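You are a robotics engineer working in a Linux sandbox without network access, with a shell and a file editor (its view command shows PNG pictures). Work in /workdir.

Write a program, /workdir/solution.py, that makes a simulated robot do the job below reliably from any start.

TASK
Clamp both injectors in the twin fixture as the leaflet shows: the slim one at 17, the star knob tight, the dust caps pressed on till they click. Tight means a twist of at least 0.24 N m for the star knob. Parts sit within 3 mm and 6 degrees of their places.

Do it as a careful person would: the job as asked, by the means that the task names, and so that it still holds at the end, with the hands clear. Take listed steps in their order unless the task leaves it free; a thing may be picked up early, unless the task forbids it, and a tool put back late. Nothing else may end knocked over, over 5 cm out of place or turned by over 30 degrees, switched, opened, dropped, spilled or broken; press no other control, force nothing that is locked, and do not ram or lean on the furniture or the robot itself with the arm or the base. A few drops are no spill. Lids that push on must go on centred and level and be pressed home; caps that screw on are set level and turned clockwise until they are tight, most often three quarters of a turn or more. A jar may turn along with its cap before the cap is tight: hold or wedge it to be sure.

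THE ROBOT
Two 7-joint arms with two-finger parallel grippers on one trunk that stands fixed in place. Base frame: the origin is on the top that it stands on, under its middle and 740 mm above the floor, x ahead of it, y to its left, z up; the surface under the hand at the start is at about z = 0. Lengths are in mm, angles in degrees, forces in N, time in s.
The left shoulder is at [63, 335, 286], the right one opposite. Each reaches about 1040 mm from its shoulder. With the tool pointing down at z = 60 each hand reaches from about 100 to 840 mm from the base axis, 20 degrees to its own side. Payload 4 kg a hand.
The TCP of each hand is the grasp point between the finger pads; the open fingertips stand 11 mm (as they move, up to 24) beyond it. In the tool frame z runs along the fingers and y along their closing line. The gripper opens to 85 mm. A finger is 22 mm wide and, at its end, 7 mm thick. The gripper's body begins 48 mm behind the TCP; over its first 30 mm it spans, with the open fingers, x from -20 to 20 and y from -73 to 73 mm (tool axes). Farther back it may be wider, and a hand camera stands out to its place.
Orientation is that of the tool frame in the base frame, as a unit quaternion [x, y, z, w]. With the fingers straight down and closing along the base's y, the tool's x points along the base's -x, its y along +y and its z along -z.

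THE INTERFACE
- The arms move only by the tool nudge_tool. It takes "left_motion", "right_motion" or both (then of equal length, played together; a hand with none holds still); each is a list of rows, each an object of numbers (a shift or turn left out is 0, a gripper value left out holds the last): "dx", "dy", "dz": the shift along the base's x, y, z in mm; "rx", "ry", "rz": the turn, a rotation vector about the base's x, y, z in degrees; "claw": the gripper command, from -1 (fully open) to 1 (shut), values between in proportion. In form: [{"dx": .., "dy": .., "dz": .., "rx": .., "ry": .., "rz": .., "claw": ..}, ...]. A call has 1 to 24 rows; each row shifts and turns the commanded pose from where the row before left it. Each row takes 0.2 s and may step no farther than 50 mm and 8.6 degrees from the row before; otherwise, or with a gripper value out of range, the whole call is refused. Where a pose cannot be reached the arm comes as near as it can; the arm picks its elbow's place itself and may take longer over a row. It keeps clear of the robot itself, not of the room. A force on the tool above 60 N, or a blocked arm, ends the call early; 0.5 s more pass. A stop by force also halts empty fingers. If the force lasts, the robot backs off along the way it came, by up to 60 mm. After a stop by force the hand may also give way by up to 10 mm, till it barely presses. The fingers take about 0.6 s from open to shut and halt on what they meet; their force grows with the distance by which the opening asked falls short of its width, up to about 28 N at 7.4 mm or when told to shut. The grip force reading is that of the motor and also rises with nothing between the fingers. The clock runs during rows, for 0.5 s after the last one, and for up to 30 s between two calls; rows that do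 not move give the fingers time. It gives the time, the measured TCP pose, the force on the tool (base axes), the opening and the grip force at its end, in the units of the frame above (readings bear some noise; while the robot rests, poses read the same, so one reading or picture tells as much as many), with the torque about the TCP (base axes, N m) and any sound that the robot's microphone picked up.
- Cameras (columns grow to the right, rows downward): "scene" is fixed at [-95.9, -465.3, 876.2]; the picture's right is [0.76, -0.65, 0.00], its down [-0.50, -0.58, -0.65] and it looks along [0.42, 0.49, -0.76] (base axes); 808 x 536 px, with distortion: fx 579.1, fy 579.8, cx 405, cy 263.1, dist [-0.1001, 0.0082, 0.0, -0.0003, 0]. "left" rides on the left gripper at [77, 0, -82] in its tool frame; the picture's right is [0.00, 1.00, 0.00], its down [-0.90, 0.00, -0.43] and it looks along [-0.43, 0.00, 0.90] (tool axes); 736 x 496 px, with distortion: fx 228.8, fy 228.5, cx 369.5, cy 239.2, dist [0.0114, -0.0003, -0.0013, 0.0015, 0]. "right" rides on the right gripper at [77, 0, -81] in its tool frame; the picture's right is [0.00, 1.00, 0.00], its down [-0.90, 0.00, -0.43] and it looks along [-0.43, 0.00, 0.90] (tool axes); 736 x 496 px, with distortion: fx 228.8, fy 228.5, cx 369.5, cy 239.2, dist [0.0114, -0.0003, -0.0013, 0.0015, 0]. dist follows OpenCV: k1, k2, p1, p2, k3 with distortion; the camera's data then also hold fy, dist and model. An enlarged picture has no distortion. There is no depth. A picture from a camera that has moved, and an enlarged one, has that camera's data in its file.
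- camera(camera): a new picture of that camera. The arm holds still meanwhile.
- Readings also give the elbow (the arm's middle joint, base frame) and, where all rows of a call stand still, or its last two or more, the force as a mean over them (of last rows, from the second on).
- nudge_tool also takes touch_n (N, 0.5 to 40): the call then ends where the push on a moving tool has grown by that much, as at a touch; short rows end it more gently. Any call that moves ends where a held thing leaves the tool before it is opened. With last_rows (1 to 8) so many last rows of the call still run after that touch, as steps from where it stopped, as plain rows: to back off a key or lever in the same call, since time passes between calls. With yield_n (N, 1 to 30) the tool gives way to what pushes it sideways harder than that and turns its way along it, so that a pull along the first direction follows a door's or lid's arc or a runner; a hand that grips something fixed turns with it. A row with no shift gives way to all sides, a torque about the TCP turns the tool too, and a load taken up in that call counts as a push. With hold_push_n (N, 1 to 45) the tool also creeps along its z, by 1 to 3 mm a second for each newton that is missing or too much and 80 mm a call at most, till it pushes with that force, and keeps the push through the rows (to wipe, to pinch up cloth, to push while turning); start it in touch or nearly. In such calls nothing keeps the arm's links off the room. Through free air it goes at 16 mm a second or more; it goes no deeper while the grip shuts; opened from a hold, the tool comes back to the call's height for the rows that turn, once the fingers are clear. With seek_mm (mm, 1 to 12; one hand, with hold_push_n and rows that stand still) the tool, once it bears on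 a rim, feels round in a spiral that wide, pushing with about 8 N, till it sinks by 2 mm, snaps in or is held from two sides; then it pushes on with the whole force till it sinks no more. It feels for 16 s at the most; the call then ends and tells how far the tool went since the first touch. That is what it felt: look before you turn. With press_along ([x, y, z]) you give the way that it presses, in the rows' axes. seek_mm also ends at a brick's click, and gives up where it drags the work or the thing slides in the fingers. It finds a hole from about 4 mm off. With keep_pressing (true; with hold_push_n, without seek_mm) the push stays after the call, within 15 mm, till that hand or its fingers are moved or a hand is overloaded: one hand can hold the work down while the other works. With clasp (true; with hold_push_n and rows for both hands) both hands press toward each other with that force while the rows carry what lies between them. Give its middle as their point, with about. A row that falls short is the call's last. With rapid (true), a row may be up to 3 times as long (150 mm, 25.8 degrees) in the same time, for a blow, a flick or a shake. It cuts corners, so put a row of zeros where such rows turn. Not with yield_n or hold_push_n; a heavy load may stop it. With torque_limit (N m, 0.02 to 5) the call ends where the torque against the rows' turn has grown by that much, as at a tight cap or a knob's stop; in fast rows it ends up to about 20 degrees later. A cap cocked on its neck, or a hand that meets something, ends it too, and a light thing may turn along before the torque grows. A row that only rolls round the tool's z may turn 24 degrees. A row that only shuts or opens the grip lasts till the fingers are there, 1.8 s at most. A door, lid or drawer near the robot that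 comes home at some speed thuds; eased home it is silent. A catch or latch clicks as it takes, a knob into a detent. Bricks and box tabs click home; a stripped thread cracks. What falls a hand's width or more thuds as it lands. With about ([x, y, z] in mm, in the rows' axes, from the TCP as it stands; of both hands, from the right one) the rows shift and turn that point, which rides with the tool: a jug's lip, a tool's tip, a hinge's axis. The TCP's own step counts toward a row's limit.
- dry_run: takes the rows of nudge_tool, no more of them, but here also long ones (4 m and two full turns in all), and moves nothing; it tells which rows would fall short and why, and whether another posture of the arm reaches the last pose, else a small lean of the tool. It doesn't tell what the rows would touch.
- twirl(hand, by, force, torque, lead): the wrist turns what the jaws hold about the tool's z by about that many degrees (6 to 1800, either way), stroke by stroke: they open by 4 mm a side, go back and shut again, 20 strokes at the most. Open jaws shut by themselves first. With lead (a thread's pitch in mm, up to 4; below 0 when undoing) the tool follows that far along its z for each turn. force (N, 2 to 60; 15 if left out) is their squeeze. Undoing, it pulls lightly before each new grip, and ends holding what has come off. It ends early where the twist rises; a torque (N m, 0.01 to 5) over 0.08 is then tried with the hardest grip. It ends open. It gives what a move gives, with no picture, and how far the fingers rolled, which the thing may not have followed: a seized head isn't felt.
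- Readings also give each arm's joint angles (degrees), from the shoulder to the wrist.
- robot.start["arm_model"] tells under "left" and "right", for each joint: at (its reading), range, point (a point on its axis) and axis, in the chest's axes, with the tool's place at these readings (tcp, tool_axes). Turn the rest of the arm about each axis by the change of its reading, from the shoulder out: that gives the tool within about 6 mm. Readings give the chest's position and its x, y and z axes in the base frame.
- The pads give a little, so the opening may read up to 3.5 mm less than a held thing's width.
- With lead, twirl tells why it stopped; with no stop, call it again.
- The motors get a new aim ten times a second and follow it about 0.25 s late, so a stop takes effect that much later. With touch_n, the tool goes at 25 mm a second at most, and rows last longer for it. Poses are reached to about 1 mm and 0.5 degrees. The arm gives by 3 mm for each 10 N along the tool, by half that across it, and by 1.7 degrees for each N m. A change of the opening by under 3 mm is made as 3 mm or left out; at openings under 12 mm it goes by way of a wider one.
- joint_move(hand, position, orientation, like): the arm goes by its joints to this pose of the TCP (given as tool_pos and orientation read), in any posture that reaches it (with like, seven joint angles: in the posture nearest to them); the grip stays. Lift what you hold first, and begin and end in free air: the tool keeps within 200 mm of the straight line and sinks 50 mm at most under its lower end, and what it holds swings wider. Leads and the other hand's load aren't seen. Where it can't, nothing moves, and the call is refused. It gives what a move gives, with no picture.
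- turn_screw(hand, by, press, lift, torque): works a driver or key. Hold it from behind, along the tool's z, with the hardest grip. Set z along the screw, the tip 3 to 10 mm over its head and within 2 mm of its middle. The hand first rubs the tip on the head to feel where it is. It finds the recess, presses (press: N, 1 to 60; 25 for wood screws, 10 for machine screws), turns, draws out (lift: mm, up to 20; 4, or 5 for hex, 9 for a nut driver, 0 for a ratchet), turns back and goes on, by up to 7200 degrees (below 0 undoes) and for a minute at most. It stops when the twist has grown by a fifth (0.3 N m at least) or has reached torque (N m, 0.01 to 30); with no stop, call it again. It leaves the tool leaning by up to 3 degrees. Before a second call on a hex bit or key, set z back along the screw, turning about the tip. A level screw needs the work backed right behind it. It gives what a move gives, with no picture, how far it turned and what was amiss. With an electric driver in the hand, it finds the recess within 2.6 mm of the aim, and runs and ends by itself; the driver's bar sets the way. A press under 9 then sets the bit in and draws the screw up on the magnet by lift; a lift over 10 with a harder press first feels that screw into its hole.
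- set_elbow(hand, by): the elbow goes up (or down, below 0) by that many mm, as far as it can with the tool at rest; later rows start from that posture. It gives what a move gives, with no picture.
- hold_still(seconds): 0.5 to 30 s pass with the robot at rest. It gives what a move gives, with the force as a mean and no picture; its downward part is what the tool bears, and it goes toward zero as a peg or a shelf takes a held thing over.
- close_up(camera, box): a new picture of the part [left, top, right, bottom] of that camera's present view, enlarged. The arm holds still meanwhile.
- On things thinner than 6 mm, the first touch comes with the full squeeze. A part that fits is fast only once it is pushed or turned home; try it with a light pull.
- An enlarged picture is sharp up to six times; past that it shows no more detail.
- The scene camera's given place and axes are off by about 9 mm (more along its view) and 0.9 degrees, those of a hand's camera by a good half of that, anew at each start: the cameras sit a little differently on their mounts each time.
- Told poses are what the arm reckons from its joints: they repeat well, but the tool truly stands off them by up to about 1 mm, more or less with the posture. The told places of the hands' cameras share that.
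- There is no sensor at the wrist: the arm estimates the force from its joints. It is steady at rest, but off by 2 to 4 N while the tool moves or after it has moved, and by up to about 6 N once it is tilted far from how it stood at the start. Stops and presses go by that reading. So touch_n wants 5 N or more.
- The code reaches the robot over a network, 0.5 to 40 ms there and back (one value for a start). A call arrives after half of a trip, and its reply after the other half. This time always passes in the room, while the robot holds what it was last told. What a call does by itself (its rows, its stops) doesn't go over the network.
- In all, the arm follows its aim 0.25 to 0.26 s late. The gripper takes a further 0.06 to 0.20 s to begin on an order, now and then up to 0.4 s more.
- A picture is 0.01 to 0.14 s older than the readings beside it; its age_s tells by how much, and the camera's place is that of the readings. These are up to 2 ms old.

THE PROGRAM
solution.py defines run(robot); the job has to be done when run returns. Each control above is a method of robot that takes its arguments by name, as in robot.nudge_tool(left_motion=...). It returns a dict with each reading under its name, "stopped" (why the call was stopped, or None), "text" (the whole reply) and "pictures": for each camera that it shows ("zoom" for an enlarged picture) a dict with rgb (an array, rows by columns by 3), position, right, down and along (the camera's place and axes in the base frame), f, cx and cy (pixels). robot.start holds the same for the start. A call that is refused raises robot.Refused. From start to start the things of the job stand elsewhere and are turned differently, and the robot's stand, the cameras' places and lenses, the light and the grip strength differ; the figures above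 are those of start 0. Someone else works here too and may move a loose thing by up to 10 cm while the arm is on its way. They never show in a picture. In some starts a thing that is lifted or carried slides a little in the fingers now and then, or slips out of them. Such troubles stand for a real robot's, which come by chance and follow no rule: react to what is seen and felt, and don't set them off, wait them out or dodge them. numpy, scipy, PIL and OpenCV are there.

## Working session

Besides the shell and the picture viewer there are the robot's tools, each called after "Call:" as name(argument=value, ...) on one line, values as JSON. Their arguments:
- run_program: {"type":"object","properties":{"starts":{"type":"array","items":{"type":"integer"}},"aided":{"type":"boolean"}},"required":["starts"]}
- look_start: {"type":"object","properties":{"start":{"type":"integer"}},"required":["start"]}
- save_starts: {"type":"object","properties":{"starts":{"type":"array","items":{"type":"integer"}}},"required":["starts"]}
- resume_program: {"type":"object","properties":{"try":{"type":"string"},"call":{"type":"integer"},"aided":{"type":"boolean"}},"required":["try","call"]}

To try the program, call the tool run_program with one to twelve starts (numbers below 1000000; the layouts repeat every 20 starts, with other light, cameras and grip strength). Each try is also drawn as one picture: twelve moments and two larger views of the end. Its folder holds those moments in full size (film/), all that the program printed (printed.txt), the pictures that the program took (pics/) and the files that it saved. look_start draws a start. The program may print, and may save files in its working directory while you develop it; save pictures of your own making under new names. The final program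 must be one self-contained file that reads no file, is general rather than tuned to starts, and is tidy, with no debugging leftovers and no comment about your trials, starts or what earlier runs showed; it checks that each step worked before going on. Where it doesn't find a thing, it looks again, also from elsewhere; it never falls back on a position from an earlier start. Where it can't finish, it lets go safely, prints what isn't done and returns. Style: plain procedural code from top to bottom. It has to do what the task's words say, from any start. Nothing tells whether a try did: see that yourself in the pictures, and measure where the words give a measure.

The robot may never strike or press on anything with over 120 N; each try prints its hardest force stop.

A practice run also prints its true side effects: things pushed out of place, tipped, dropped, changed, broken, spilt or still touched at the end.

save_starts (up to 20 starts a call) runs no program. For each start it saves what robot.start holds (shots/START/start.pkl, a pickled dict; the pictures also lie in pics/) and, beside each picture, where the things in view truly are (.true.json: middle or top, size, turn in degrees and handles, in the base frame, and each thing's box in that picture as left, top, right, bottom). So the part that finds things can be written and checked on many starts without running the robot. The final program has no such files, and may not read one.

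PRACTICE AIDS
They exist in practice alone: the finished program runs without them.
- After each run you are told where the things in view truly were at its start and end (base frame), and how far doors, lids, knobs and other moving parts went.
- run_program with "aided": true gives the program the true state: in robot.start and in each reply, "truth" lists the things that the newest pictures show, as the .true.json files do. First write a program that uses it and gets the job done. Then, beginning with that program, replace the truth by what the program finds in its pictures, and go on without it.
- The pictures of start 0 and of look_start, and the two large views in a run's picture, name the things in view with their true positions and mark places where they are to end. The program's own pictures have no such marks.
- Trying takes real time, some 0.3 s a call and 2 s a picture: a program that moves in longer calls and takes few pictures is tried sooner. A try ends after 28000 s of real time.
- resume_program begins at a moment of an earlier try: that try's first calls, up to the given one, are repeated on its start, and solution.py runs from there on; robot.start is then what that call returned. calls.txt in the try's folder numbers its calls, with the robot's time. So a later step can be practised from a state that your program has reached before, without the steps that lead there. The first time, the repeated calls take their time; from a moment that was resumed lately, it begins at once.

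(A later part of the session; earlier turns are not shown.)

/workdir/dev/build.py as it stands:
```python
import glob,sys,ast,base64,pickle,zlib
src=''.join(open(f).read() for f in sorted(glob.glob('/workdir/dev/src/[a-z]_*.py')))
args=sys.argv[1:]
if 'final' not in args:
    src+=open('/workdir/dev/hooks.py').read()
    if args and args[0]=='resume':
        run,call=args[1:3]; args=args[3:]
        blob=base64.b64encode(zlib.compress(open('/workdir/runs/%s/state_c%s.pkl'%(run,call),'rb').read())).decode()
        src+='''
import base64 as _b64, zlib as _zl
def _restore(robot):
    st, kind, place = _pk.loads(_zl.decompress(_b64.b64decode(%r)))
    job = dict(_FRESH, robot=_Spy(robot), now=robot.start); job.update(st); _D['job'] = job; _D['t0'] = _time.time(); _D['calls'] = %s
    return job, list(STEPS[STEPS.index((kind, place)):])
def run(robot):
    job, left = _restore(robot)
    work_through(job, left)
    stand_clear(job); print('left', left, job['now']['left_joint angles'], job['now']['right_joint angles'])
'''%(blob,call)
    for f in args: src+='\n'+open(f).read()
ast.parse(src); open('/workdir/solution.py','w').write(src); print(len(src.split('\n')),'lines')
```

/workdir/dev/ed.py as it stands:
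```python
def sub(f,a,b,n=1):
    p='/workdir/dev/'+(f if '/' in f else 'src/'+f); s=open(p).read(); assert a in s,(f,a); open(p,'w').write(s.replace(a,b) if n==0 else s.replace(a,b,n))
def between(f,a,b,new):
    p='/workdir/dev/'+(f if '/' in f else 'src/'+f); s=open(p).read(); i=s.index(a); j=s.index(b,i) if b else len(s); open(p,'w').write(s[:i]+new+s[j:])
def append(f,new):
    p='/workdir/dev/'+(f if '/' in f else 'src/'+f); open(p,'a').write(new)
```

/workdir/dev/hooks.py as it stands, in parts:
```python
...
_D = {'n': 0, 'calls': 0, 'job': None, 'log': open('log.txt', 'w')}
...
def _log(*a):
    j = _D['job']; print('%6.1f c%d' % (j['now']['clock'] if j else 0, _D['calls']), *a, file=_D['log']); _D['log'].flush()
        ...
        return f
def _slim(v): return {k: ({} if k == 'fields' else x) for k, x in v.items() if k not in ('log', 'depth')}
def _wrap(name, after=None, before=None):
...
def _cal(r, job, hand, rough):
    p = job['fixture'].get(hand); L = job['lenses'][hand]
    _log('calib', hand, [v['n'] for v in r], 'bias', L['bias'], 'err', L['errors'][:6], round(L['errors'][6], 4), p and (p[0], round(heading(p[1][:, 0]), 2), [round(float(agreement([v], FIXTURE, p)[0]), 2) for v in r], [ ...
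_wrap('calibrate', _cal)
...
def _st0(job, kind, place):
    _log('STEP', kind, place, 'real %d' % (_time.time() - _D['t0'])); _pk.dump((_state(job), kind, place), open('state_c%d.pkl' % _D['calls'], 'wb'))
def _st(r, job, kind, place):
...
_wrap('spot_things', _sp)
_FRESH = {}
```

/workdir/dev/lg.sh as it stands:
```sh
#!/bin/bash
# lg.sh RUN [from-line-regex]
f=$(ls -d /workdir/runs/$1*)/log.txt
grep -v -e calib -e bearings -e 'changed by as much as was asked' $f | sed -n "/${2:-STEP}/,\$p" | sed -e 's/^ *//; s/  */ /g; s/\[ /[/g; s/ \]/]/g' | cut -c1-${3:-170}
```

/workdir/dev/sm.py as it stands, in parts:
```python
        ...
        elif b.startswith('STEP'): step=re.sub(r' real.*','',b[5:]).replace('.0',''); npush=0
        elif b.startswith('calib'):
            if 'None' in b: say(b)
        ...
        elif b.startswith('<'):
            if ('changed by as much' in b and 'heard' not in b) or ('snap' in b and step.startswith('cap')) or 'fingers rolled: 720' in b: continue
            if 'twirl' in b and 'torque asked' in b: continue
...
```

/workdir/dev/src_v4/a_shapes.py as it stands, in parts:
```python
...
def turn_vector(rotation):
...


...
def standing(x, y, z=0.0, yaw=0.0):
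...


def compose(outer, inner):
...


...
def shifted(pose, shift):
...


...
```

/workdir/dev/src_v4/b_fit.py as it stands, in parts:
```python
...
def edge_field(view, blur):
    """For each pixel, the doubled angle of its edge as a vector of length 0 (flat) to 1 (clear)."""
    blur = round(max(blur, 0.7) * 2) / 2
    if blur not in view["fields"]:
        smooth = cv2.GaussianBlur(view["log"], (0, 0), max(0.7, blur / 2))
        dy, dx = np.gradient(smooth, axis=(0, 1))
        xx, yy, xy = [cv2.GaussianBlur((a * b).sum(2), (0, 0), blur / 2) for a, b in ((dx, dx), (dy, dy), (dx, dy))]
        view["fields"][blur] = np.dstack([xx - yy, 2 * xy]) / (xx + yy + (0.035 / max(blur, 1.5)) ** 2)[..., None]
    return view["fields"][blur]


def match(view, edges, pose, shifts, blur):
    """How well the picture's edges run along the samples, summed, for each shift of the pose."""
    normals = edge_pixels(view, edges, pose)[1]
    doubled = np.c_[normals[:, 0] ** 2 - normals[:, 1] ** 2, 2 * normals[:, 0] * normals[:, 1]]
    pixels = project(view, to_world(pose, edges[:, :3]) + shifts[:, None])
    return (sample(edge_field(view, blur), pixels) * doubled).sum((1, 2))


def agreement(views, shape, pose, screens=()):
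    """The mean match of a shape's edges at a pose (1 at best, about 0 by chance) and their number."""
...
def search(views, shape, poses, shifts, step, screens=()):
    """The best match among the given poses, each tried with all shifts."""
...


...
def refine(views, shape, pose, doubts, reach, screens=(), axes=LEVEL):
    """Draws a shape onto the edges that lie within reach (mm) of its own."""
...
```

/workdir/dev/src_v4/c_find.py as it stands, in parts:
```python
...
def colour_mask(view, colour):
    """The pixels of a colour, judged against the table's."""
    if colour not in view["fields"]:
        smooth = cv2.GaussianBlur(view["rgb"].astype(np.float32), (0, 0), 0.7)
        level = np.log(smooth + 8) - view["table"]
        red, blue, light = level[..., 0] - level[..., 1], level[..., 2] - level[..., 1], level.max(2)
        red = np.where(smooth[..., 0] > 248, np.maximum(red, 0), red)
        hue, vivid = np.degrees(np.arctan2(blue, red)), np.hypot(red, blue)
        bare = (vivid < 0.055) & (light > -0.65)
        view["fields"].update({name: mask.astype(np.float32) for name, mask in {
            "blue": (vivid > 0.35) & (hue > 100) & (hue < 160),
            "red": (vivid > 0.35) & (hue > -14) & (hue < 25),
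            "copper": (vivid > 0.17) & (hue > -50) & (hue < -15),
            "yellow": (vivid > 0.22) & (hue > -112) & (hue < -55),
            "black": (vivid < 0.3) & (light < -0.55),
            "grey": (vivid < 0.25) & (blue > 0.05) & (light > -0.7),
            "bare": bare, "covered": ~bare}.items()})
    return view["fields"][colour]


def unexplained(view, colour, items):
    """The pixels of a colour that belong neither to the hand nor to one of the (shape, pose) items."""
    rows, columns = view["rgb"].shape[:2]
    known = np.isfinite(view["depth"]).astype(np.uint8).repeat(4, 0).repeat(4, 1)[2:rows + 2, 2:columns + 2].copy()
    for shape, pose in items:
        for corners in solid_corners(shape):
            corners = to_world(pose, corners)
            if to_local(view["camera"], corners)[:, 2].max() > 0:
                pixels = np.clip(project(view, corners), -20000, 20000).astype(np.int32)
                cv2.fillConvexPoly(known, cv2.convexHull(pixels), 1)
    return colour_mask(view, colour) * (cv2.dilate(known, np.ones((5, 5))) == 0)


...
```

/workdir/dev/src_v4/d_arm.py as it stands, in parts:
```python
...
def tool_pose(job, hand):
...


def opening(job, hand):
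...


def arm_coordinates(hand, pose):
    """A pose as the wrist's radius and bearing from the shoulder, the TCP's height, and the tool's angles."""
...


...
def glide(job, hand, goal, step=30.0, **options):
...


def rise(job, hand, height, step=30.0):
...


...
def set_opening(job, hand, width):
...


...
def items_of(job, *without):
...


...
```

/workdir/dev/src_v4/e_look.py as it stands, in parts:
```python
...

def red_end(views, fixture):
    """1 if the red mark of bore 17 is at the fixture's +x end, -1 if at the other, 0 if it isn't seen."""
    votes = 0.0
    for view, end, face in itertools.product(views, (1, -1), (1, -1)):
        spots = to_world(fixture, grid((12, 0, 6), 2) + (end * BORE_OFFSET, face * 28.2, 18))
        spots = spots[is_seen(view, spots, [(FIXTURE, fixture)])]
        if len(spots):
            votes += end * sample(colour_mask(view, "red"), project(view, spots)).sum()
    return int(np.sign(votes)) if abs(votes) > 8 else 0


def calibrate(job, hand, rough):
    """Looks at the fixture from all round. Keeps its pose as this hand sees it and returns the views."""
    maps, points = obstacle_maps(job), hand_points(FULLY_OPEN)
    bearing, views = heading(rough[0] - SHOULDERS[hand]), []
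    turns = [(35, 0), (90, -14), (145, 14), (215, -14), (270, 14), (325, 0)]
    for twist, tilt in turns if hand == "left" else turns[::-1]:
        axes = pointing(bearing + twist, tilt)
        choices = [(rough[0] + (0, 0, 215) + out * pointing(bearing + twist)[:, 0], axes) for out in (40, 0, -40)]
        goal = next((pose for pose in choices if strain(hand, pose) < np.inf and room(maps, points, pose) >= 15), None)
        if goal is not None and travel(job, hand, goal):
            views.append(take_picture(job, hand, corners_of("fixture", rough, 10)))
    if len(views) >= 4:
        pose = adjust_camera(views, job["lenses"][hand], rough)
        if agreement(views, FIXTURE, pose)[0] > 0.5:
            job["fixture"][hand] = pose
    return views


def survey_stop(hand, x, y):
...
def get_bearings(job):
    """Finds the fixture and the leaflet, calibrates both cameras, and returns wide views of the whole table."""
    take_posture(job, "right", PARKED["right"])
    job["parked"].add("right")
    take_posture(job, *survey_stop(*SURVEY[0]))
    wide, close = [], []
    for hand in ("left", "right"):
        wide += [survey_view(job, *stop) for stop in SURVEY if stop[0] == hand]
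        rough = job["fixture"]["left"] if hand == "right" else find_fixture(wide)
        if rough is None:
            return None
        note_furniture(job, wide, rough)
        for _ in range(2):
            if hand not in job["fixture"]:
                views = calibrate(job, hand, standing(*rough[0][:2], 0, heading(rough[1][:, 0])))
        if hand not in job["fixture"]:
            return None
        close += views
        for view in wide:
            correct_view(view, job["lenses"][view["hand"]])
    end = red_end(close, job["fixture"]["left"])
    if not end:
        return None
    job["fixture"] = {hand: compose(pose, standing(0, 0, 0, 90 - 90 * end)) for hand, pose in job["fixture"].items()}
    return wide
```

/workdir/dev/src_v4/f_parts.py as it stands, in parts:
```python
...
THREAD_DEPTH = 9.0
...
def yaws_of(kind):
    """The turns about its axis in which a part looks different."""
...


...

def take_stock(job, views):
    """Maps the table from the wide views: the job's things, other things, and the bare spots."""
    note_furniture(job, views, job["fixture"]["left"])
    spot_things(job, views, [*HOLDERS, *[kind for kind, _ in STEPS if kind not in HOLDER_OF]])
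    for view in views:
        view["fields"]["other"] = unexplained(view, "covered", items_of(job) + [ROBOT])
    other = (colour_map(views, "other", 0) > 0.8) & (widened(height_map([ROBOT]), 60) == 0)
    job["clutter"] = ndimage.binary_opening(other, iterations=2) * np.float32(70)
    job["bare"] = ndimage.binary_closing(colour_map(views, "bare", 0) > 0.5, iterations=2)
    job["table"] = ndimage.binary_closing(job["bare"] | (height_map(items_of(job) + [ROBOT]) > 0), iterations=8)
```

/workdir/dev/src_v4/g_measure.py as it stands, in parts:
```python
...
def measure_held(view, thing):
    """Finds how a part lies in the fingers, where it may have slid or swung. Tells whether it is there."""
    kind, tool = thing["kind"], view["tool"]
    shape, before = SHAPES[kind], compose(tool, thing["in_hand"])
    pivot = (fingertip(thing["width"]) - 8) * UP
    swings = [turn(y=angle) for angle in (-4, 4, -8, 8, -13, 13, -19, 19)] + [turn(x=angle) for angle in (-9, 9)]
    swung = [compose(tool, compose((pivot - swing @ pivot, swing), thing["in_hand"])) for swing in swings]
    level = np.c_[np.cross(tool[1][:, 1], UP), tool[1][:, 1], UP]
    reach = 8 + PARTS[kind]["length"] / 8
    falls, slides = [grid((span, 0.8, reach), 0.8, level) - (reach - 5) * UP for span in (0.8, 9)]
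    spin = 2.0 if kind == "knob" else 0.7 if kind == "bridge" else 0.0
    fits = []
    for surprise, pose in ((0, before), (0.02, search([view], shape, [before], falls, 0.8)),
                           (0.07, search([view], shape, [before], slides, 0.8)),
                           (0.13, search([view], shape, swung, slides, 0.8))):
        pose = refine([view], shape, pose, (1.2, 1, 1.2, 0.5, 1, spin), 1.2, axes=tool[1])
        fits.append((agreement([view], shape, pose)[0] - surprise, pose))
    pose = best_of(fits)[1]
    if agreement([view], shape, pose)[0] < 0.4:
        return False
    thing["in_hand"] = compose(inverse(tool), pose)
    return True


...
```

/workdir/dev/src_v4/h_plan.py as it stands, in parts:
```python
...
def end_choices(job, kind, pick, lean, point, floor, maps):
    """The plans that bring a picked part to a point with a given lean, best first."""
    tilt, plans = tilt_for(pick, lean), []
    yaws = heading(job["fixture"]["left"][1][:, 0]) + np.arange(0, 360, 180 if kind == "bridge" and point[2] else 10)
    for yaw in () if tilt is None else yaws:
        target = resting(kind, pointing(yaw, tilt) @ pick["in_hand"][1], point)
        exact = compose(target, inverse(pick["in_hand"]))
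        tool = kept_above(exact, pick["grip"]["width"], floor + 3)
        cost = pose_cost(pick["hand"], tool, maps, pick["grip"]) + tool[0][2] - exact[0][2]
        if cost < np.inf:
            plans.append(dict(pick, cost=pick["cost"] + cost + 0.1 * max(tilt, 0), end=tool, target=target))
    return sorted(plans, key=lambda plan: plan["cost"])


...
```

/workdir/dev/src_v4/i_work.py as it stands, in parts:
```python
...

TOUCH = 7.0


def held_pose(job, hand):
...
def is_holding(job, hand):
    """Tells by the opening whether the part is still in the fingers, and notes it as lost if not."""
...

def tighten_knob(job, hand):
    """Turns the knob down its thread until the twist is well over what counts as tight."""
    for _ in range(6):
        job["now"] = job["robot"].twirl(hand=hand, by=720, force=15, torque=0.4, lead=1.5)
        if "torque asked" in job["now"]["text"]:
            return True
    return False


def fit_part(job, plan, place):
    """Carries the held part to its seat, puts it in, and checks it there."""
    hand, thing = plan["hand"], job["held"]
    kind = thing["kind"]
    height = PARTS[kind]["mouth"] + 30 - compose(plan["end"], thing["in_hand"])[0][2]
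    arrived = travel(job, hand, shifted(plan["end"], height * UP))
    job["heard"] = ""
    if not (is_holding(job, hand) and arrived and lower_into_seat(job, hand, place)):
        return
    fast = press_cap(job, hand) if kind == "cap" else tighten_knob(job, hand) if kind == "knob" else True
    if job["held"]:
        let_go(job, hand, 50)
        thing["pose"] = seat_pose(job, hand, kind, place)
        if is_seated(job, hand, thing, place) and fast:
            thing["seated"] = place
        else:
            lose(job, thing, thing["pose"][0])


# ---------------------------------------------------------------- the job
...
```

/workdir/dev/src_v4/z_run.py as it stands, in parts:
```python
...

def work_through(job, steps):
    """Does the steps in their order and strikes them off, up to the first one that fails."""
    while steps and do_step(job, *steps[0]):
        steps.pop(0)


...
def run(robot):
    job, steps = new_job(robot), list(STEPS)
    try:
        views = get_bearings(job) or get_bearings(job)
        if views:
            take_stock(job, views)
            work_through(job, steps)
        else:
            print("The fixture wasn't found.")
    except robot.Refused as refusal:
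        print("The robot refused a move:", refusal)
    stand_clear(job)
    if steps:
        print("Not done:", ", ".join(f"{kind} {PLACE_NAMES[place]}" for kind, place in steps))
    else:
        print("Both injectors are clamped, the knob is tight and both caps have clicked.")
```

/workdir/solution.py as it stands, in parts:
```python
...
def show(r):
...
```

```bash
cd /workdir; cat > /tmp/e4.py <<'E'
exec(open('/workdir/dev/ed.py').read())
# knob
between('i_work.py','def tighten_knob','def fit_part','''def return_to_knob(job, hand, pose):
    """Sets the open hand square round the knob again, with the elbow up. It comes from above if it has strayed."""
    if opening(job, hand) < job["held"]["width"] + 10:
        set_opening(job, hand, job["held"]["width"] + 16)
    if np.linalg.norm(tool_pose(job, hand)[0] - pose[0]) > 6:
        rise(job, hand, 40)
        glide(job, hand, shifted(pose, 30 * UP))
    if abs(job["now"][hand + "_joint angles"][2]) > 25:
        job["now"] = job["robot"].set_elbow(hand=hand, by=200)
    glide(job, hand, pose, 5, touch_n=9)


def tighten_knob(job, hand):
    """Turns the knob down its thread, turn by turn, until the twist is well over what counts as tight."""
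    start, misses = tool_pose(job, hand), 0
    for turns in range(1, 13):
        job["now"] = job["robot"].twirl(hand=hand, by=360, force=15, torque=TIGHT, lead=PITCH)
        if "torque asked" in job["now"]["text"]:
            return True
        misses = misses + 1 if opening(job, hand) < 20 else 0
        if misses > 1 and not is_holding(job, hand):
            break
        return_to_knob(job, hand, shifted(start, -min(turns * PITCH, THREAD_DEPTH) * UP))
    return False


''')
sub('i_work.py','''TOUCH = 7.0
''','''TOUCH = 7.0
TIGHT, PITCH = 0.4, 1.5
''')
sub('i_work.py','''            thing["seated"] = place
        else:
''','''            thing["seated"] = place
        elif kind == "knob":  # It is on the thread, so it must not be pulled at.
            thing["seated"] = None
        else:
''')
sub('h_plan.py','''        if cost < np.inf:
            plans.append(dict(pick''','''        if kind == "knob":  # The wrist needs room for half a turn back.
            cost += abs(arm_coordinates(pick["hand"], tool)[3] - 100) / 4
        if cost < np.inf:
            plans.append(dict(pick''')
sub('g_measure.py','''    for surprise, pose in ((0, before), (0.02, search([view], shape, [before], falls, 0.8)),
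''','''    spun = [compose(before, standing(0, 0, 0, yaw)) for yaw in yaws_of(kind)]
    for surprise, pose in ((0, before), (0.02, search([view], shape, spun, falls, 0.8)),
''')
sub('g_measure.py','''    fits = []
    spun = [compose(before, standing(0, 0, 0, yaw)) for yaw in yaws_of(kind)]
''','''    spun, fits = [compose(before, standing(0, 0, 0, yaw)) for yaw in yaws_of(kind)], []
''')
# memory
between('b_fit.py','''    if blur not in view["fields"]:''','''def match''','''    if blur not in view["fields"]:
        smooth = cv2.GaussianBlur(view["log"], (0, 0), max(0.7, blur / 2))
        dy, dx = np.gradient(smooth, axis=(0, 1))
        xx, yy, xy = [cv2.GaussianBlur((a * b).sum(2), (0, 0), blur / 2) for a, b in ((dx, dx), (dy, dy), (dx, dy))]
        field = np.dstack([xx - yy, 2 * xy]) / (xx + yy + (0.035 / max(blur, 1.5)) ** 2)[..., None]
        view["fields"] = dict([*view["fields"].items(), (blur, field)][-2:])
    return view["fields"][blur]


''')
sub('c_find.py','''    if colour not in view["fields"]:''','''    if "masks" not in view:''')
between('c_find.py','''        view["fields"].update({name''','''def unexplained''','''        view["masks"] = {"blue": (vivid > 0.35) & (hue > 100) & (hue < 160),
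                         "red": (vivid > 0.35) & (hue > -14) & (hue < 25),
                         "copper": (vivid > 0.17) & (hue > -50) & (hue < -15),
                         "yellow": (vivid > 0.22) & (hue > -112) & (hue < -55),
                         "black": (vivid < 0.3) & (light < -0.55),
                         "grey": (vivid < 0.25) & (blue > 0.05) & (light > -0.7),
                         "bare": bare, "covered": ~bare}
    return view["masks"][colour].astype(np.float32)


''')
sub('f_parts.py','''        view["fields"]["other"] = unexplained(view, "covered", items_of(job) + [ROBOT])
''','''        other = unexplained(view, "covered", items_of(job) + [ROBOT])
        view["masks"]["other"] = other > 0
''')
sub('e_look.py','''def red_end(views, fixture):
    """1 if the red mark of bore 17 is at the fixture's +x end, -1 if at the other, 0 if it isn't seen."""
''','''def red_votes(views, fixture):
    """How much more red, the mark of bore 17, the views show at the fixture's +x end than at the other."""
''')
sub('e_look.py','''    return int(np.sign(votes)) if abs(votes) > 8 else 0
''','''    return votes
''')
sub('e_look.py','''    """Looks at the fixture from all round. Keeps its pose as this hand sees it and returns the views."""''','''    """Looks at the fixture from all round. Keeps its pose as this hand sees it and returns the votes for its +x end."""''')
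sub('e_look.py','''            job["fixture"][hand] = pose
    return views
''','''            job["fixture"][hand] = pose
            return red_votes(views, pose)
    return 0.0
''')
sub('e_look.py','''    wide, close = [], []
''','''    wide, votes, job["fixture"] = [], 0.0, {}
''')
sub('e_look.py','''                views = calibrate(job, hand,''','''                votes += calibrate(job, hand,''')
sub('e_look.py','''        close += views
''','')
sub('e_look.py','''    end = red_end(close, job["fixture"]["left"])
    if not end:
        return None
    job["fixture"] = {hand: compose(pose, standing(0, 0, 0, 90 - 90 * end)) for hand, pose in job["fixture"].items()}
''','''    if abs(votes) <= 8:
        return None
    job["fixture"] = {hand: compose(pose, standing(0, 0, 0, 180 * (votes < 0))) for hand, pose in job["fixture"].items()}
''')
sub('z_run.py','''            take_stock(job, views)
''','''            take_stock(job, views)
            views.clear()
''')
# hooks
sub('./hooks.py','''    _log('calib', hand, [v['n'] for v in r], 'bias',''','''    _log('calib', hand, round(r), 'bias',''')
sub('./hooks.py',''', [round(float(agreement([v], FIXTURE, p)[0]), 2) for v in r], [(refine([v], FIXTURE, p, (1, 1, 0, 0, 0, 0), .8)[0] - p[0])[:2] for v in r]))''',''', _D['agree']))''')
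sub('./hooks.py',"if k not in ('log', 'depth')","if k not in ('log', 'depth', 'masks')")
sub('./hooks.py',"""'real %d' % (_time.time() - _D['t0']))""","""'real %d' % (_time.time() - _D['t0']), 'MB', __import__('resource').getrusage(0).ru_maxrss // 1024)""")
sub('./hooks.py',"_FRESH = {}","""def _rk0(job, hand, pose): _log('  knob off', (tool_pose(job, hand)[0] - pose[0]).round(1), np.round(job['now'][hand + '_joint angles']).astype(int).tolist(), 'turn', round(np.linalg.norm(turn_vector(tool_pose(job, hand)[1] @ pose[1].T))))
_wrap('return_to_knob', None, _rk0)
_FRESH = {}""")
E
python3 /tmp/e4.py; awk 'length>120 {print FILENAME": "FNR": "length}' dev/src/*.py; sed -i "s/'fingers rolled: 720' in b/'fingers rolled: 360' in b/" dev/sm.py; python3 dev/build.py resume 026_start107 313; ls runs/026_start107/state_c31*; grep -n "def get_bearings" -A28 dev/src/e_look.py
```

```text
dev/src/e_look.py: 155: 121
2084 lines
runs/026_start107/state_c313.pkl
134:def get_bearings(job):
135-    """Finds the fixture and the leaflet, calibrates both cameras, and returns wide views of the whole table."""
136-    take_posture(job, "right", PARKED["right"])
137-    job["parked"].add("right")
138-    take_posture(job, *survey_stop(*SURVEY[0]))
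139-    wide, votes, job["fixture"] = [], 0.0, {}
140-    for hand in ("left", "right"):
141-        wide += [survey_view(job, *stop) for stop in SURVEY if stop[0] == hand]
142-        rough = job["fixture"]["left"] if hand == "right" else find_fixture(wide)
143-        if rough is None:
144-            return None
145-        note_furniture(job, wide, rough)
146-        for _ in range(2):
147-            if hand not in job["fixture"]:
148-                votes += calibrate(job, hand, standing(*rough[0][:2], 0, heading(rough[1][:, 0])))
149-        if hand not in job["fixture"]:
150-            return None
151-        for view in wide:
152-            correct_view(view, job["lenses"][view["hand"]])
153-    if abs(votes) <= 8:
154-        return None
155-    job["fixture"] = {hand: compose(pose, standing(0, 0, 0, 180 * (votes < 0))) for hand, pose in job["fixture"].items()}
156-    return wide
157-
158-
```

```bash
cd /workdir; cat > /tmp/e5.py <<'E'
exec(open('/workdir/dev/ed.py').read())
sub('e_look.py','''    job["fixture"] = {hand: compose(pose, standing(0, 0, 0, 180 * (votes < 0))) for hand, pose in job["fixture"].items()}
''','''    toward_red = standing(0, 0, 0, 180 * (votes < 0))
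    job["fixture"] = {hand: compose(pose, toward_red) for hand, pose in job["fixture"].items()}
''')
sub('z_run.py','''        views = get_bearings(job) or get_bearings(job)
        if views:
            take_stock(job, views)
            views.clear()
            work_through(job, steps)
''','''        if size_up(job):
            work_through(job, steps)
''')
sub('z_run.py','''def work_through''','''def size_up(job):
    """Calibrates the cameras and maps the table, in two attempts at most. Tells whether the fixture was found."""
    views = get_bearings(job) or get_bearings(job)
    if views:
        take_stock(job, views)
    return bool(views)


def work_through''')
E
python3 /tmp/e5.py; python3 dev/build.py resume 026_start107 313
```

```text
2090 lines
```

Call:
resume_program(try="026_start107", call=313)

```text
start 107: the program ran to its end; ended at 944 s after 78 calls; force stops 0; side effects: none; picture: runs/029_start107/film.png
truly, at the start (base frame, mm): spray chamber middle [230.0, -12.0, 30.0], turned 10.0 degrees; nozzle seat ring middle [274.0, 394.0, 5.0], turned 37.0 degrees; narrow clamping sleeve middle [481.0, 133.0, 16.0], turned 12.0 degrees; slim injector middle [373.0, 393.0, 64.0], turned -92.0 degrees; spray chamber middle [393.0, 238.0, 30.0], turned 117.0 degrees; nozzle seat ring middle [169.0, 191.0, 5.0], turned -16.0 degrees; wide clamping sleeve middle [230.0, -102.0, 16.0], turned -79.0 degrees; thick injector middle [371.0, 326.0, 64.0], turned -92.0 degrees; clamp bridge middle [462.0, -161.0, 18.0], turned -73.0 degrees; clamp washer middle [468.0, 25.0, 14.0], turned -109.0 degrees; inlet dust cap middle [203.0, -206.0, 8.0], turned -150.0 degrees; inlet dust cap middle [345.0, -265.0, 8.0], turned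 -162.0 degrees; star knob middle [299.0, -195.0, 15.0], turned -50.0 degrees; clamp rest middle [462.0, -161.0, 7.0], turned -73.0 degrees; injector fixture leaflet middle [622.0, 77.0, 133.0], turned -91.0 degrees; injector rack middle [372.0, 358.0, 26.0], turned -92.0 degrees
truly, at the end (base frame, mm): spray chamber middle [335.0, 147.0, 44.0], turned 137.0 degrees; nozzle seat ring middle [335.0, 43.0, 48.0], turned 116.0 degrees; narrow clamping sleeve middle [335.0, 146.0, 70.0], turned 71.0 degrees; slim injector middle [335.0, 147.0, 95.0], turned -90.0 degrees; spray chamber middle [335.0, 43.0, 44.0], turned -145.0 degrees; nozzle seat ring middle [335.0, 147.0, 48.0], turned 102.0 degrees; wide clamping sleeve middle [335.0, 43.0, 70.0], turned 10.0 degrees; thick injector middle [335.0, 43.0, 95.0], turned -89.0 degrees; clamp bridge middle [335.0, 95.0, 128.0], turned 90.0 degrees; clamp washer middle [335.0, 95.0, 135.0], turned -140.0 degrees; inlet dust cap middle [335.0, 43.0, 149.0], turned -60.0 degrees; inlet dust cap middle [335.0, 147.0, 149.0], turned 17.0 degrees; star knob middle [335.0, 95.0, 152.0], turned -18.0 degrees; square-bore drive hub middle [305.0, -625.0, 13.0], turned -78.0 degrees; spacer collar middle [275.0, -505.0, 5.0], turned -90.0 degrees; thread guard cap middle [350.0, -500.0, 7.0], turned -90.0 degrees
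left [] [-46.8, -0.5, 34.4, 99.1, 0.2, 81.5, 11.4] [-31.9, -1.1, 48.8, 99.4, 0.9, 81.4, 10.8]
```

```bash
cd /workdir; bash dev/lg.sh 029 'STEP knob' 200 | head -32; python3 dev/sm.py 026_start11 | grep -v -e dry_run -e twirl | cut -c1-170 | head -70
```

```text
614.9 c313 STEP knob 0.0 real 0 MB 89
614.9 c314 plan ('right', 'cost', 21, 'pick', [275, 30, 36, 59, 0, 0], 'grip', [23, 16, 0, 0, False], 'end', [507, 57, 173, 93, 0, 0], None) cpu 0.6
620.0 c317 standing v1 knob True (0.75, 0) [299.43 -194.7 -0.08] lean 0.0 T- pick_up
624.1 c320 standing v2 knob True (0.74, 0) [299.37 -194.47 -0.27] lean 0.0 T- pick_up
626.5 c322 pick True w 34.4 40.9 [37, 26, 10, 138, -16, 16, -104]
630.1 c324 held v3 True (0.63, 161) slid [-0.44 -0.25 0.73] rot [0.09 -0.14 -5.72] T- w 34.4
630.1 c324 target (0.71, 206) [0. 0.08]
632.8 c326 push {'touch_n': 7.0} True foot 153.8 xy [0.52 -0.03] F [0.9, -0.2, 1.1] w 34.4
636.1 c329 push {'touch_n': 7.0} False foot 145.4 xy [-0.28 0.27] F [0.0, 0.4, 0.6] w 34.4
636.1 c330 <twirl fit_part ['fingers rolled: 360.0', 'strokes: 4']
669.8 c330 knob off [-0.2 0.2 0.5] [69, 34, 19, 85, -12, 63, -76] turn 0
670.7 c331 push {'touch_n': 9} True foot 143.0 xy [-0.3 0.2] F [0.5, 1.8, -1.7] w 50.8
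670.7 c332 <twirl fit_part ['fingers rolled: 360.0', 'strokes: 4']
704.2 c332 knob off [-0.7 0.6 0.4] [69, 34, 19, 85, -12, 64, -76] turn 0
705.1 c333 push {'touch_n': 9} True foot 141.6 xy [0.4 -0.3] F [-0.7, 0.7, -0.5] w 50.8
705.1 c334 <twirl fit_part ['fingers rolled: 360.0', 'strokes: 4']
738.6 c334 knob off [-0.2 0.4 -0.9] [69, 34, 19, 85, -12, 63, -77] turn 1
739.5 c335 push {'touch_n': 9} True foot 140.9 xy [-0.2 -0.8] F [-2.0, 0.0, -1.2] w 50.8
739.5 c336 <twirl fit_part ['fingers rolled: 360.0', 'strokes: 4']
772.9 c336 knob off [-0.4 0.4 0.3] [69, 34, 19, 85, -12, 63, -76] turn 1
773.9 c337 push {'touch_n': 9} True foot 139.8 xy [-0.4 0.1] F [0.1, -1.2, -0.8] w 50.8
773.9 c338 <twirl fit_part ['fingers rolled: 360.0', 'strokes: 4']
807.3 c338 knob off [0. 0.1 -0.1] [69, 34, 20, 86, -12, 63, -77] turn 1
808.2 c339 push {'touch_n': 9} True foot 137.8 xy [0. -0.1] F [-1.6, 0.6, -0.6] w 50.8
808.2 c340 <twirl fit_part ['fingers rolled: 360.0', 'strokes: 4']
841.3 c340 knob off [0.1 -0.2 0.4] [69, 34, 19, 86, -12, 61, -77] turn 1
842.2 c341 push {'touch_n': 9} True foot 135.6 xy [0.3 -0.3] F [0.1, 0.9, 1.4] w 50.5
842.2 c342 <twirl fit_part ['fingers rolled: 27.0', 'strokes: 2', 'stopped: the twist at the wrist rose to the torque asked for']
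859.0 c345 seated v4 True (0.67, 157) [-0.59 0.1 -1.17] 0.1 T-
859.0 c345 STEP cap 52.0 real 153 MB 149
859.0 c346 plan ('right', 'cost', 18, 'pick', [293, 13, 28, 57, 0, 0], 'grip', [14, 16, 0, 0, False], 'end', [551, 60, 169, 190, 0, 0], None) cpu 0.9
866.0 c349 standing v5 cap True (0.9, 0) [345.21 -264.65 -0.7] lean 0.0 T- pick_up
026_start110 831.9
  c34 : posture left 0 True [-44.0, -0.0, 37.0, 99.0, 0.0, 82.0, 11.0]
  c192 slim injector 52: posture right 0 True [-40.0, -1.0, 41.0, 99.0, 0.0, 82.0, 11.0]
  c278 knob 0: posture left 0 True [-33.0, -1.0, 48.0, 100.0, 1.0, 81.0, 10.0]
  c343 cap -52: seated v73 True (0.81, 143) [0.42 -0.27 2.2] 0.3 T-
  c346 cap -52: posture right 0 True [-53.0, -1.0, 28.0, 99.0, 0.0, 81.0, 11.0]
026_start111 852.4
  c33 : posture left 0 True [-56.0, -0.0, 25.0, 99.0, 0.0, 81.0, 11.0]
  c61 chamber 52: posture right 0 True [-46.0, -1.0, 35.0, 99.0, 1.0, 81.0, 11.0]
026_start112 836.9
  c34 : posture left 0 True [-39.0, -1.0, 42.0, 99.0, 0.0, 81.0, 11.0]
  c62 chamber 52: posture right 0 True [-38.0, -1.0, 43.0, 99.0, 1.0, 81.0, 11.0]
  c63 chamber 52: plan (left, cost, 35, pick, [296, -29, 61, 59, 0, 0], grip, [48, 16, 0, 0, False], end, [396, -46, 84, 135, 0, 0], None) cpu 12.6
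  c83 chamber -52: posture left 0 True [-43.0, -1.0, 39.0, 99.0, 0.0, 81.0, 11.0]
  c84 chamber -52: plan (right, cost, 33, pick, [466, 83, 61, 277, 0, 0], grip, [48, 16, 0, 0, False], end, [388, 45, 84, 225, 0, 0], None) cpu 34.7
  c108 ring 52: plan (right, cost, 110, pick, [705, 71, 28, 179, 0, 0], grip, [14, 9, 0, 6, False], end, [462, 54, 101, 206, 0, 0], None) cpu 0.6
  c150 ring -52: seated v37 True (0.87, 76) [-0.45 0.92 -2.49] 0.2 T-
  c206 slim injector 52: held v48 True (0.7, 187) slid [-0.41 0.23 2.58] rot [0.03 0.48 -0.] T- w 13.6
  c297 knob 0: push {'touch_n': 14.0} True foot 144.4 xy [-0.54 0.63] F [-4.4, 3.9, 7.2] w 34.1
026_start113 901.4
  c60 chamber 52: posture right 0 True [-43.0, -1.0, 39.0, 99.0, 0.0, 82.0, 11.0]
  c61 chamber 52: plan (left, cost, 35, pick, [459, -30, 61, 60, 0, 0], grip, [48, 16, 0, 0, False], end, [305, -26, 84, 136, 0, 0], None) cpu 8.8
  c134 ring -52: posture right 0 True [-39.0, -1.0, 42.0, 99.0, 1.0, 81.0, 11.0]
  c135 ring -52: plan (left, cost, 30, pick, [271, 20, 28, 170, -17, 0], grip, [14, 16, 0, 0, False], end, [280, 47, 29, 273, -17, 0], (TO, [324.0, 474.0, 0.0], 0.0)) cpu
  c149 ring -52: set_down [324. 474. 0.] 0.0
  c243 thick injector -52: held v55 True (0.77, 217) slid [1.46 0.43 19.33] rot [-0.44 0.32 0.] T- w 13.4
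  c249 thick injector -52: push {'touch_n': 14.0} False foot 37.1 xy [1.31 -0.66] F [-0.8, 1.0, -1.5] w 13.4
  c255 thick injector -52: push {'touch_n': 14.0} False foot 36.4 xy [0.73 -1.78] F [0.1, 1.1, -2.2] w 13.4
  c256 thick injector -52: <nudge_tool lower_into_seat ['the left tool went since the first touch: [1.0, -0.6, -2.6]']
026_start114 937.5
  c33 : posture left 0 True [-46.0, -1.0, 34.0, 99.0, 1.0, 81.0, 10.0]
  c61 chamber 52: posture right 0 True [-45.0, -0.0, 36.0, 99.0, 0.0, 82.0, 11.0]
  c109 ring 52: plan (right, cost, 62, pick, [652, 70, 28, 290, 0, 0], grip, [14, 16, 0, 0, False], end, [508, 57, 101, 63, 0, 0], None) cpu 0.7
  c143 ring -52: <nudge_tool glide ['stopped in row 3 (right hand): the held thing left the tool; the commanded pose is now the measured one']
  c143 ring -52: LOSE ring [452. 122. 21.] pick_up
  c144 ring -52: pick False w 34.8 0.0 [59, 55, 21, 71, -21, 58, -105]
  c148 ring -52: look_again ring 1 (array([454., 122., -0.]), 0.0, None)
  c171 ring -52: seated v40 True (0.86, 75) [-0.05 -0.74 2.02] 0.0 T-
  c195 wide sleeve -52: posture right 0 True [-38.0, -1.0, 43.0, 99.0, 1.0, 81.0, 10.0]
  c315 knob 0: held v67 True (0.61, 158) slid [-0.48 0. 5.29] rot [0.15 -0.28 -0.4] T- w 34.5
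  c374 cap -52: posture right 0 True [-45.0, -1.0, 36.0, 99.0, 1.0, 81.0, 10.0]
026_start115 978.1
  c33 : posture left 0 True [-48.0, -1.0, 33.0, 99.0, 0.0, 81.0, 11.0]
  c82 chamber -52: posture right 0 True [-40.0, -0.0, 41.0, 99.0, 0.0, 82.0, 11.0]
  c89 chamber -52: standing v27 chamber False (0.0, 0) [190.7 513.11 -0.18] lean 0.0 T- pick_up
  c90 chamber -52: pick False w 48.5 0.1 [-32, 14, 17, 136, 5, 38, 44]
  c94 chamber -52: standing v28 chamber False (0.0, 0) [175.78 518.18 -0.24] lean 0.0 T- pick_up
  c94 chamber -52: LOSE chamber [187. 517. 30.] g
  c94 chamber -52: pick False w 48.5 0.0 [-38, 15, 33, 136, -22, 42, -21]
  c98 chamber -52: standing v29 chamber False (0.0, 0) [186.98 515.78 -0.24] lean 0.0 T- find_in_place
  c101 chamber -52: suspects v30 left [[294, 504, 15]] T-
  c104 chamber -52: examine v31 chamber [294. 504. 15.] 0.86 [285. 508. 30.] lean 0.0 T- cpu 0.7
  c104 chamber -52: look_again chamber 1 (array([285., 508., -0.]), 0.0, None)
  c127 ring 52: posture left 0 True [-30.0, -1.0, 51.0, 100.0, 1.0, 81.0, 11.0]
  c151 ring -52: posture right 0 True [-44.0, -1.0, 37.0, 99.0, 0.0, 81.0, 11.0]
  c152 ring -52: plan (left, cost, 37, pick, [254, 22, 29, 178, -23, 0], grip, [14, 16, 0, 0, False], end, [280, 53, 29, 267, -23, 0], (TO, [324.0, 474.0, 0.0], 0.0)) cpu
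  c169 ring -52: set_down [324. 474. 0.] 0.0
  c195 narrow sleeve 52: posture left 0 True [-59.0, 0.0, 22.0, 99.0, -0.0, 81.0, 12.0]
  c240 slim injector 52: posture right 0 True [-45.0, -1.0, 35.0, 99.0, 1.0, 81.0, 11.0]
026_start116 82.4
  c33 : posture left 0 True [-42.0, -1.0, 39.0, 99.0, 1.0, 81.0, 11.0]
026_start117 900.9
  c33 : posture left 0 True [-33.0, -1.0, 47.0, 100.0, 1.0, 81.0, 10.0]
  c81 chamber -52: posture right 0 True [-40.0, -1.0, 41.0, 99.0, 0.0, 82.0, 11.0]
  c103 ring 52: posture left 0 True [-58.0, -0.0, 23.0, 99.0, 0.0, 81.0, 11.0]
  c104 ring 52: plan (right, cost, 65, pick, [677, 76, 28, 304, 0, 0], grip, [14, 16, 0, 0, False], end, [551, 60, 101, 60, 0, 0], None) cpu 0.6
  c131 ring -52: posture right 0 True [-40.0, -1.0, 41.0, 99.0, 1.0, 81.0, 11.0]
  c199 slim injector 52: posture right 0 True [-38.0, -1.0, 43.0, 99.0, 1.0, 81.0, 11.0]
  c338 cap -52: posture right 0 True [-40.0, -1.0, 41.0, 99.0, 1.0, 82.0, 11.0]
026_start118 78.6
```

```bash
cd /workdir; python3 dev/build.py; sed -i "s/elif b.startswith('calib'):/elif b.startswith('posture'):\n            if 'False' in b: say(b)\n        elif b.startswith('knob off'):\n            if abs(arr(re.search(r'\\\\[(.*?)\\\\]',b)[1])).max()>2.5: say(b)\n        elif b.startswith('calib'):/" dev/sm.py; python3 dev/sm.py 029; rm -rf runs/01[0-7]*/v*.pkl
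```

```text
2080 lines
029_start107 935.2
  c324 knob 0: held v3 True (0.63, 161) slid [-0.44 -0.25 0.73] rot [0.09 -0.14 -5.72] T- w 34.4
  c360 cap 52: held v7 True (0.8, 115) slid [0.63 0.09 2.55] rot [-0. -0. 0.] T- w 18.0
  c389 cap -52: seated v12 True (0.81, 142) [0.45 -0.84 2.18] 0.2 T-
```

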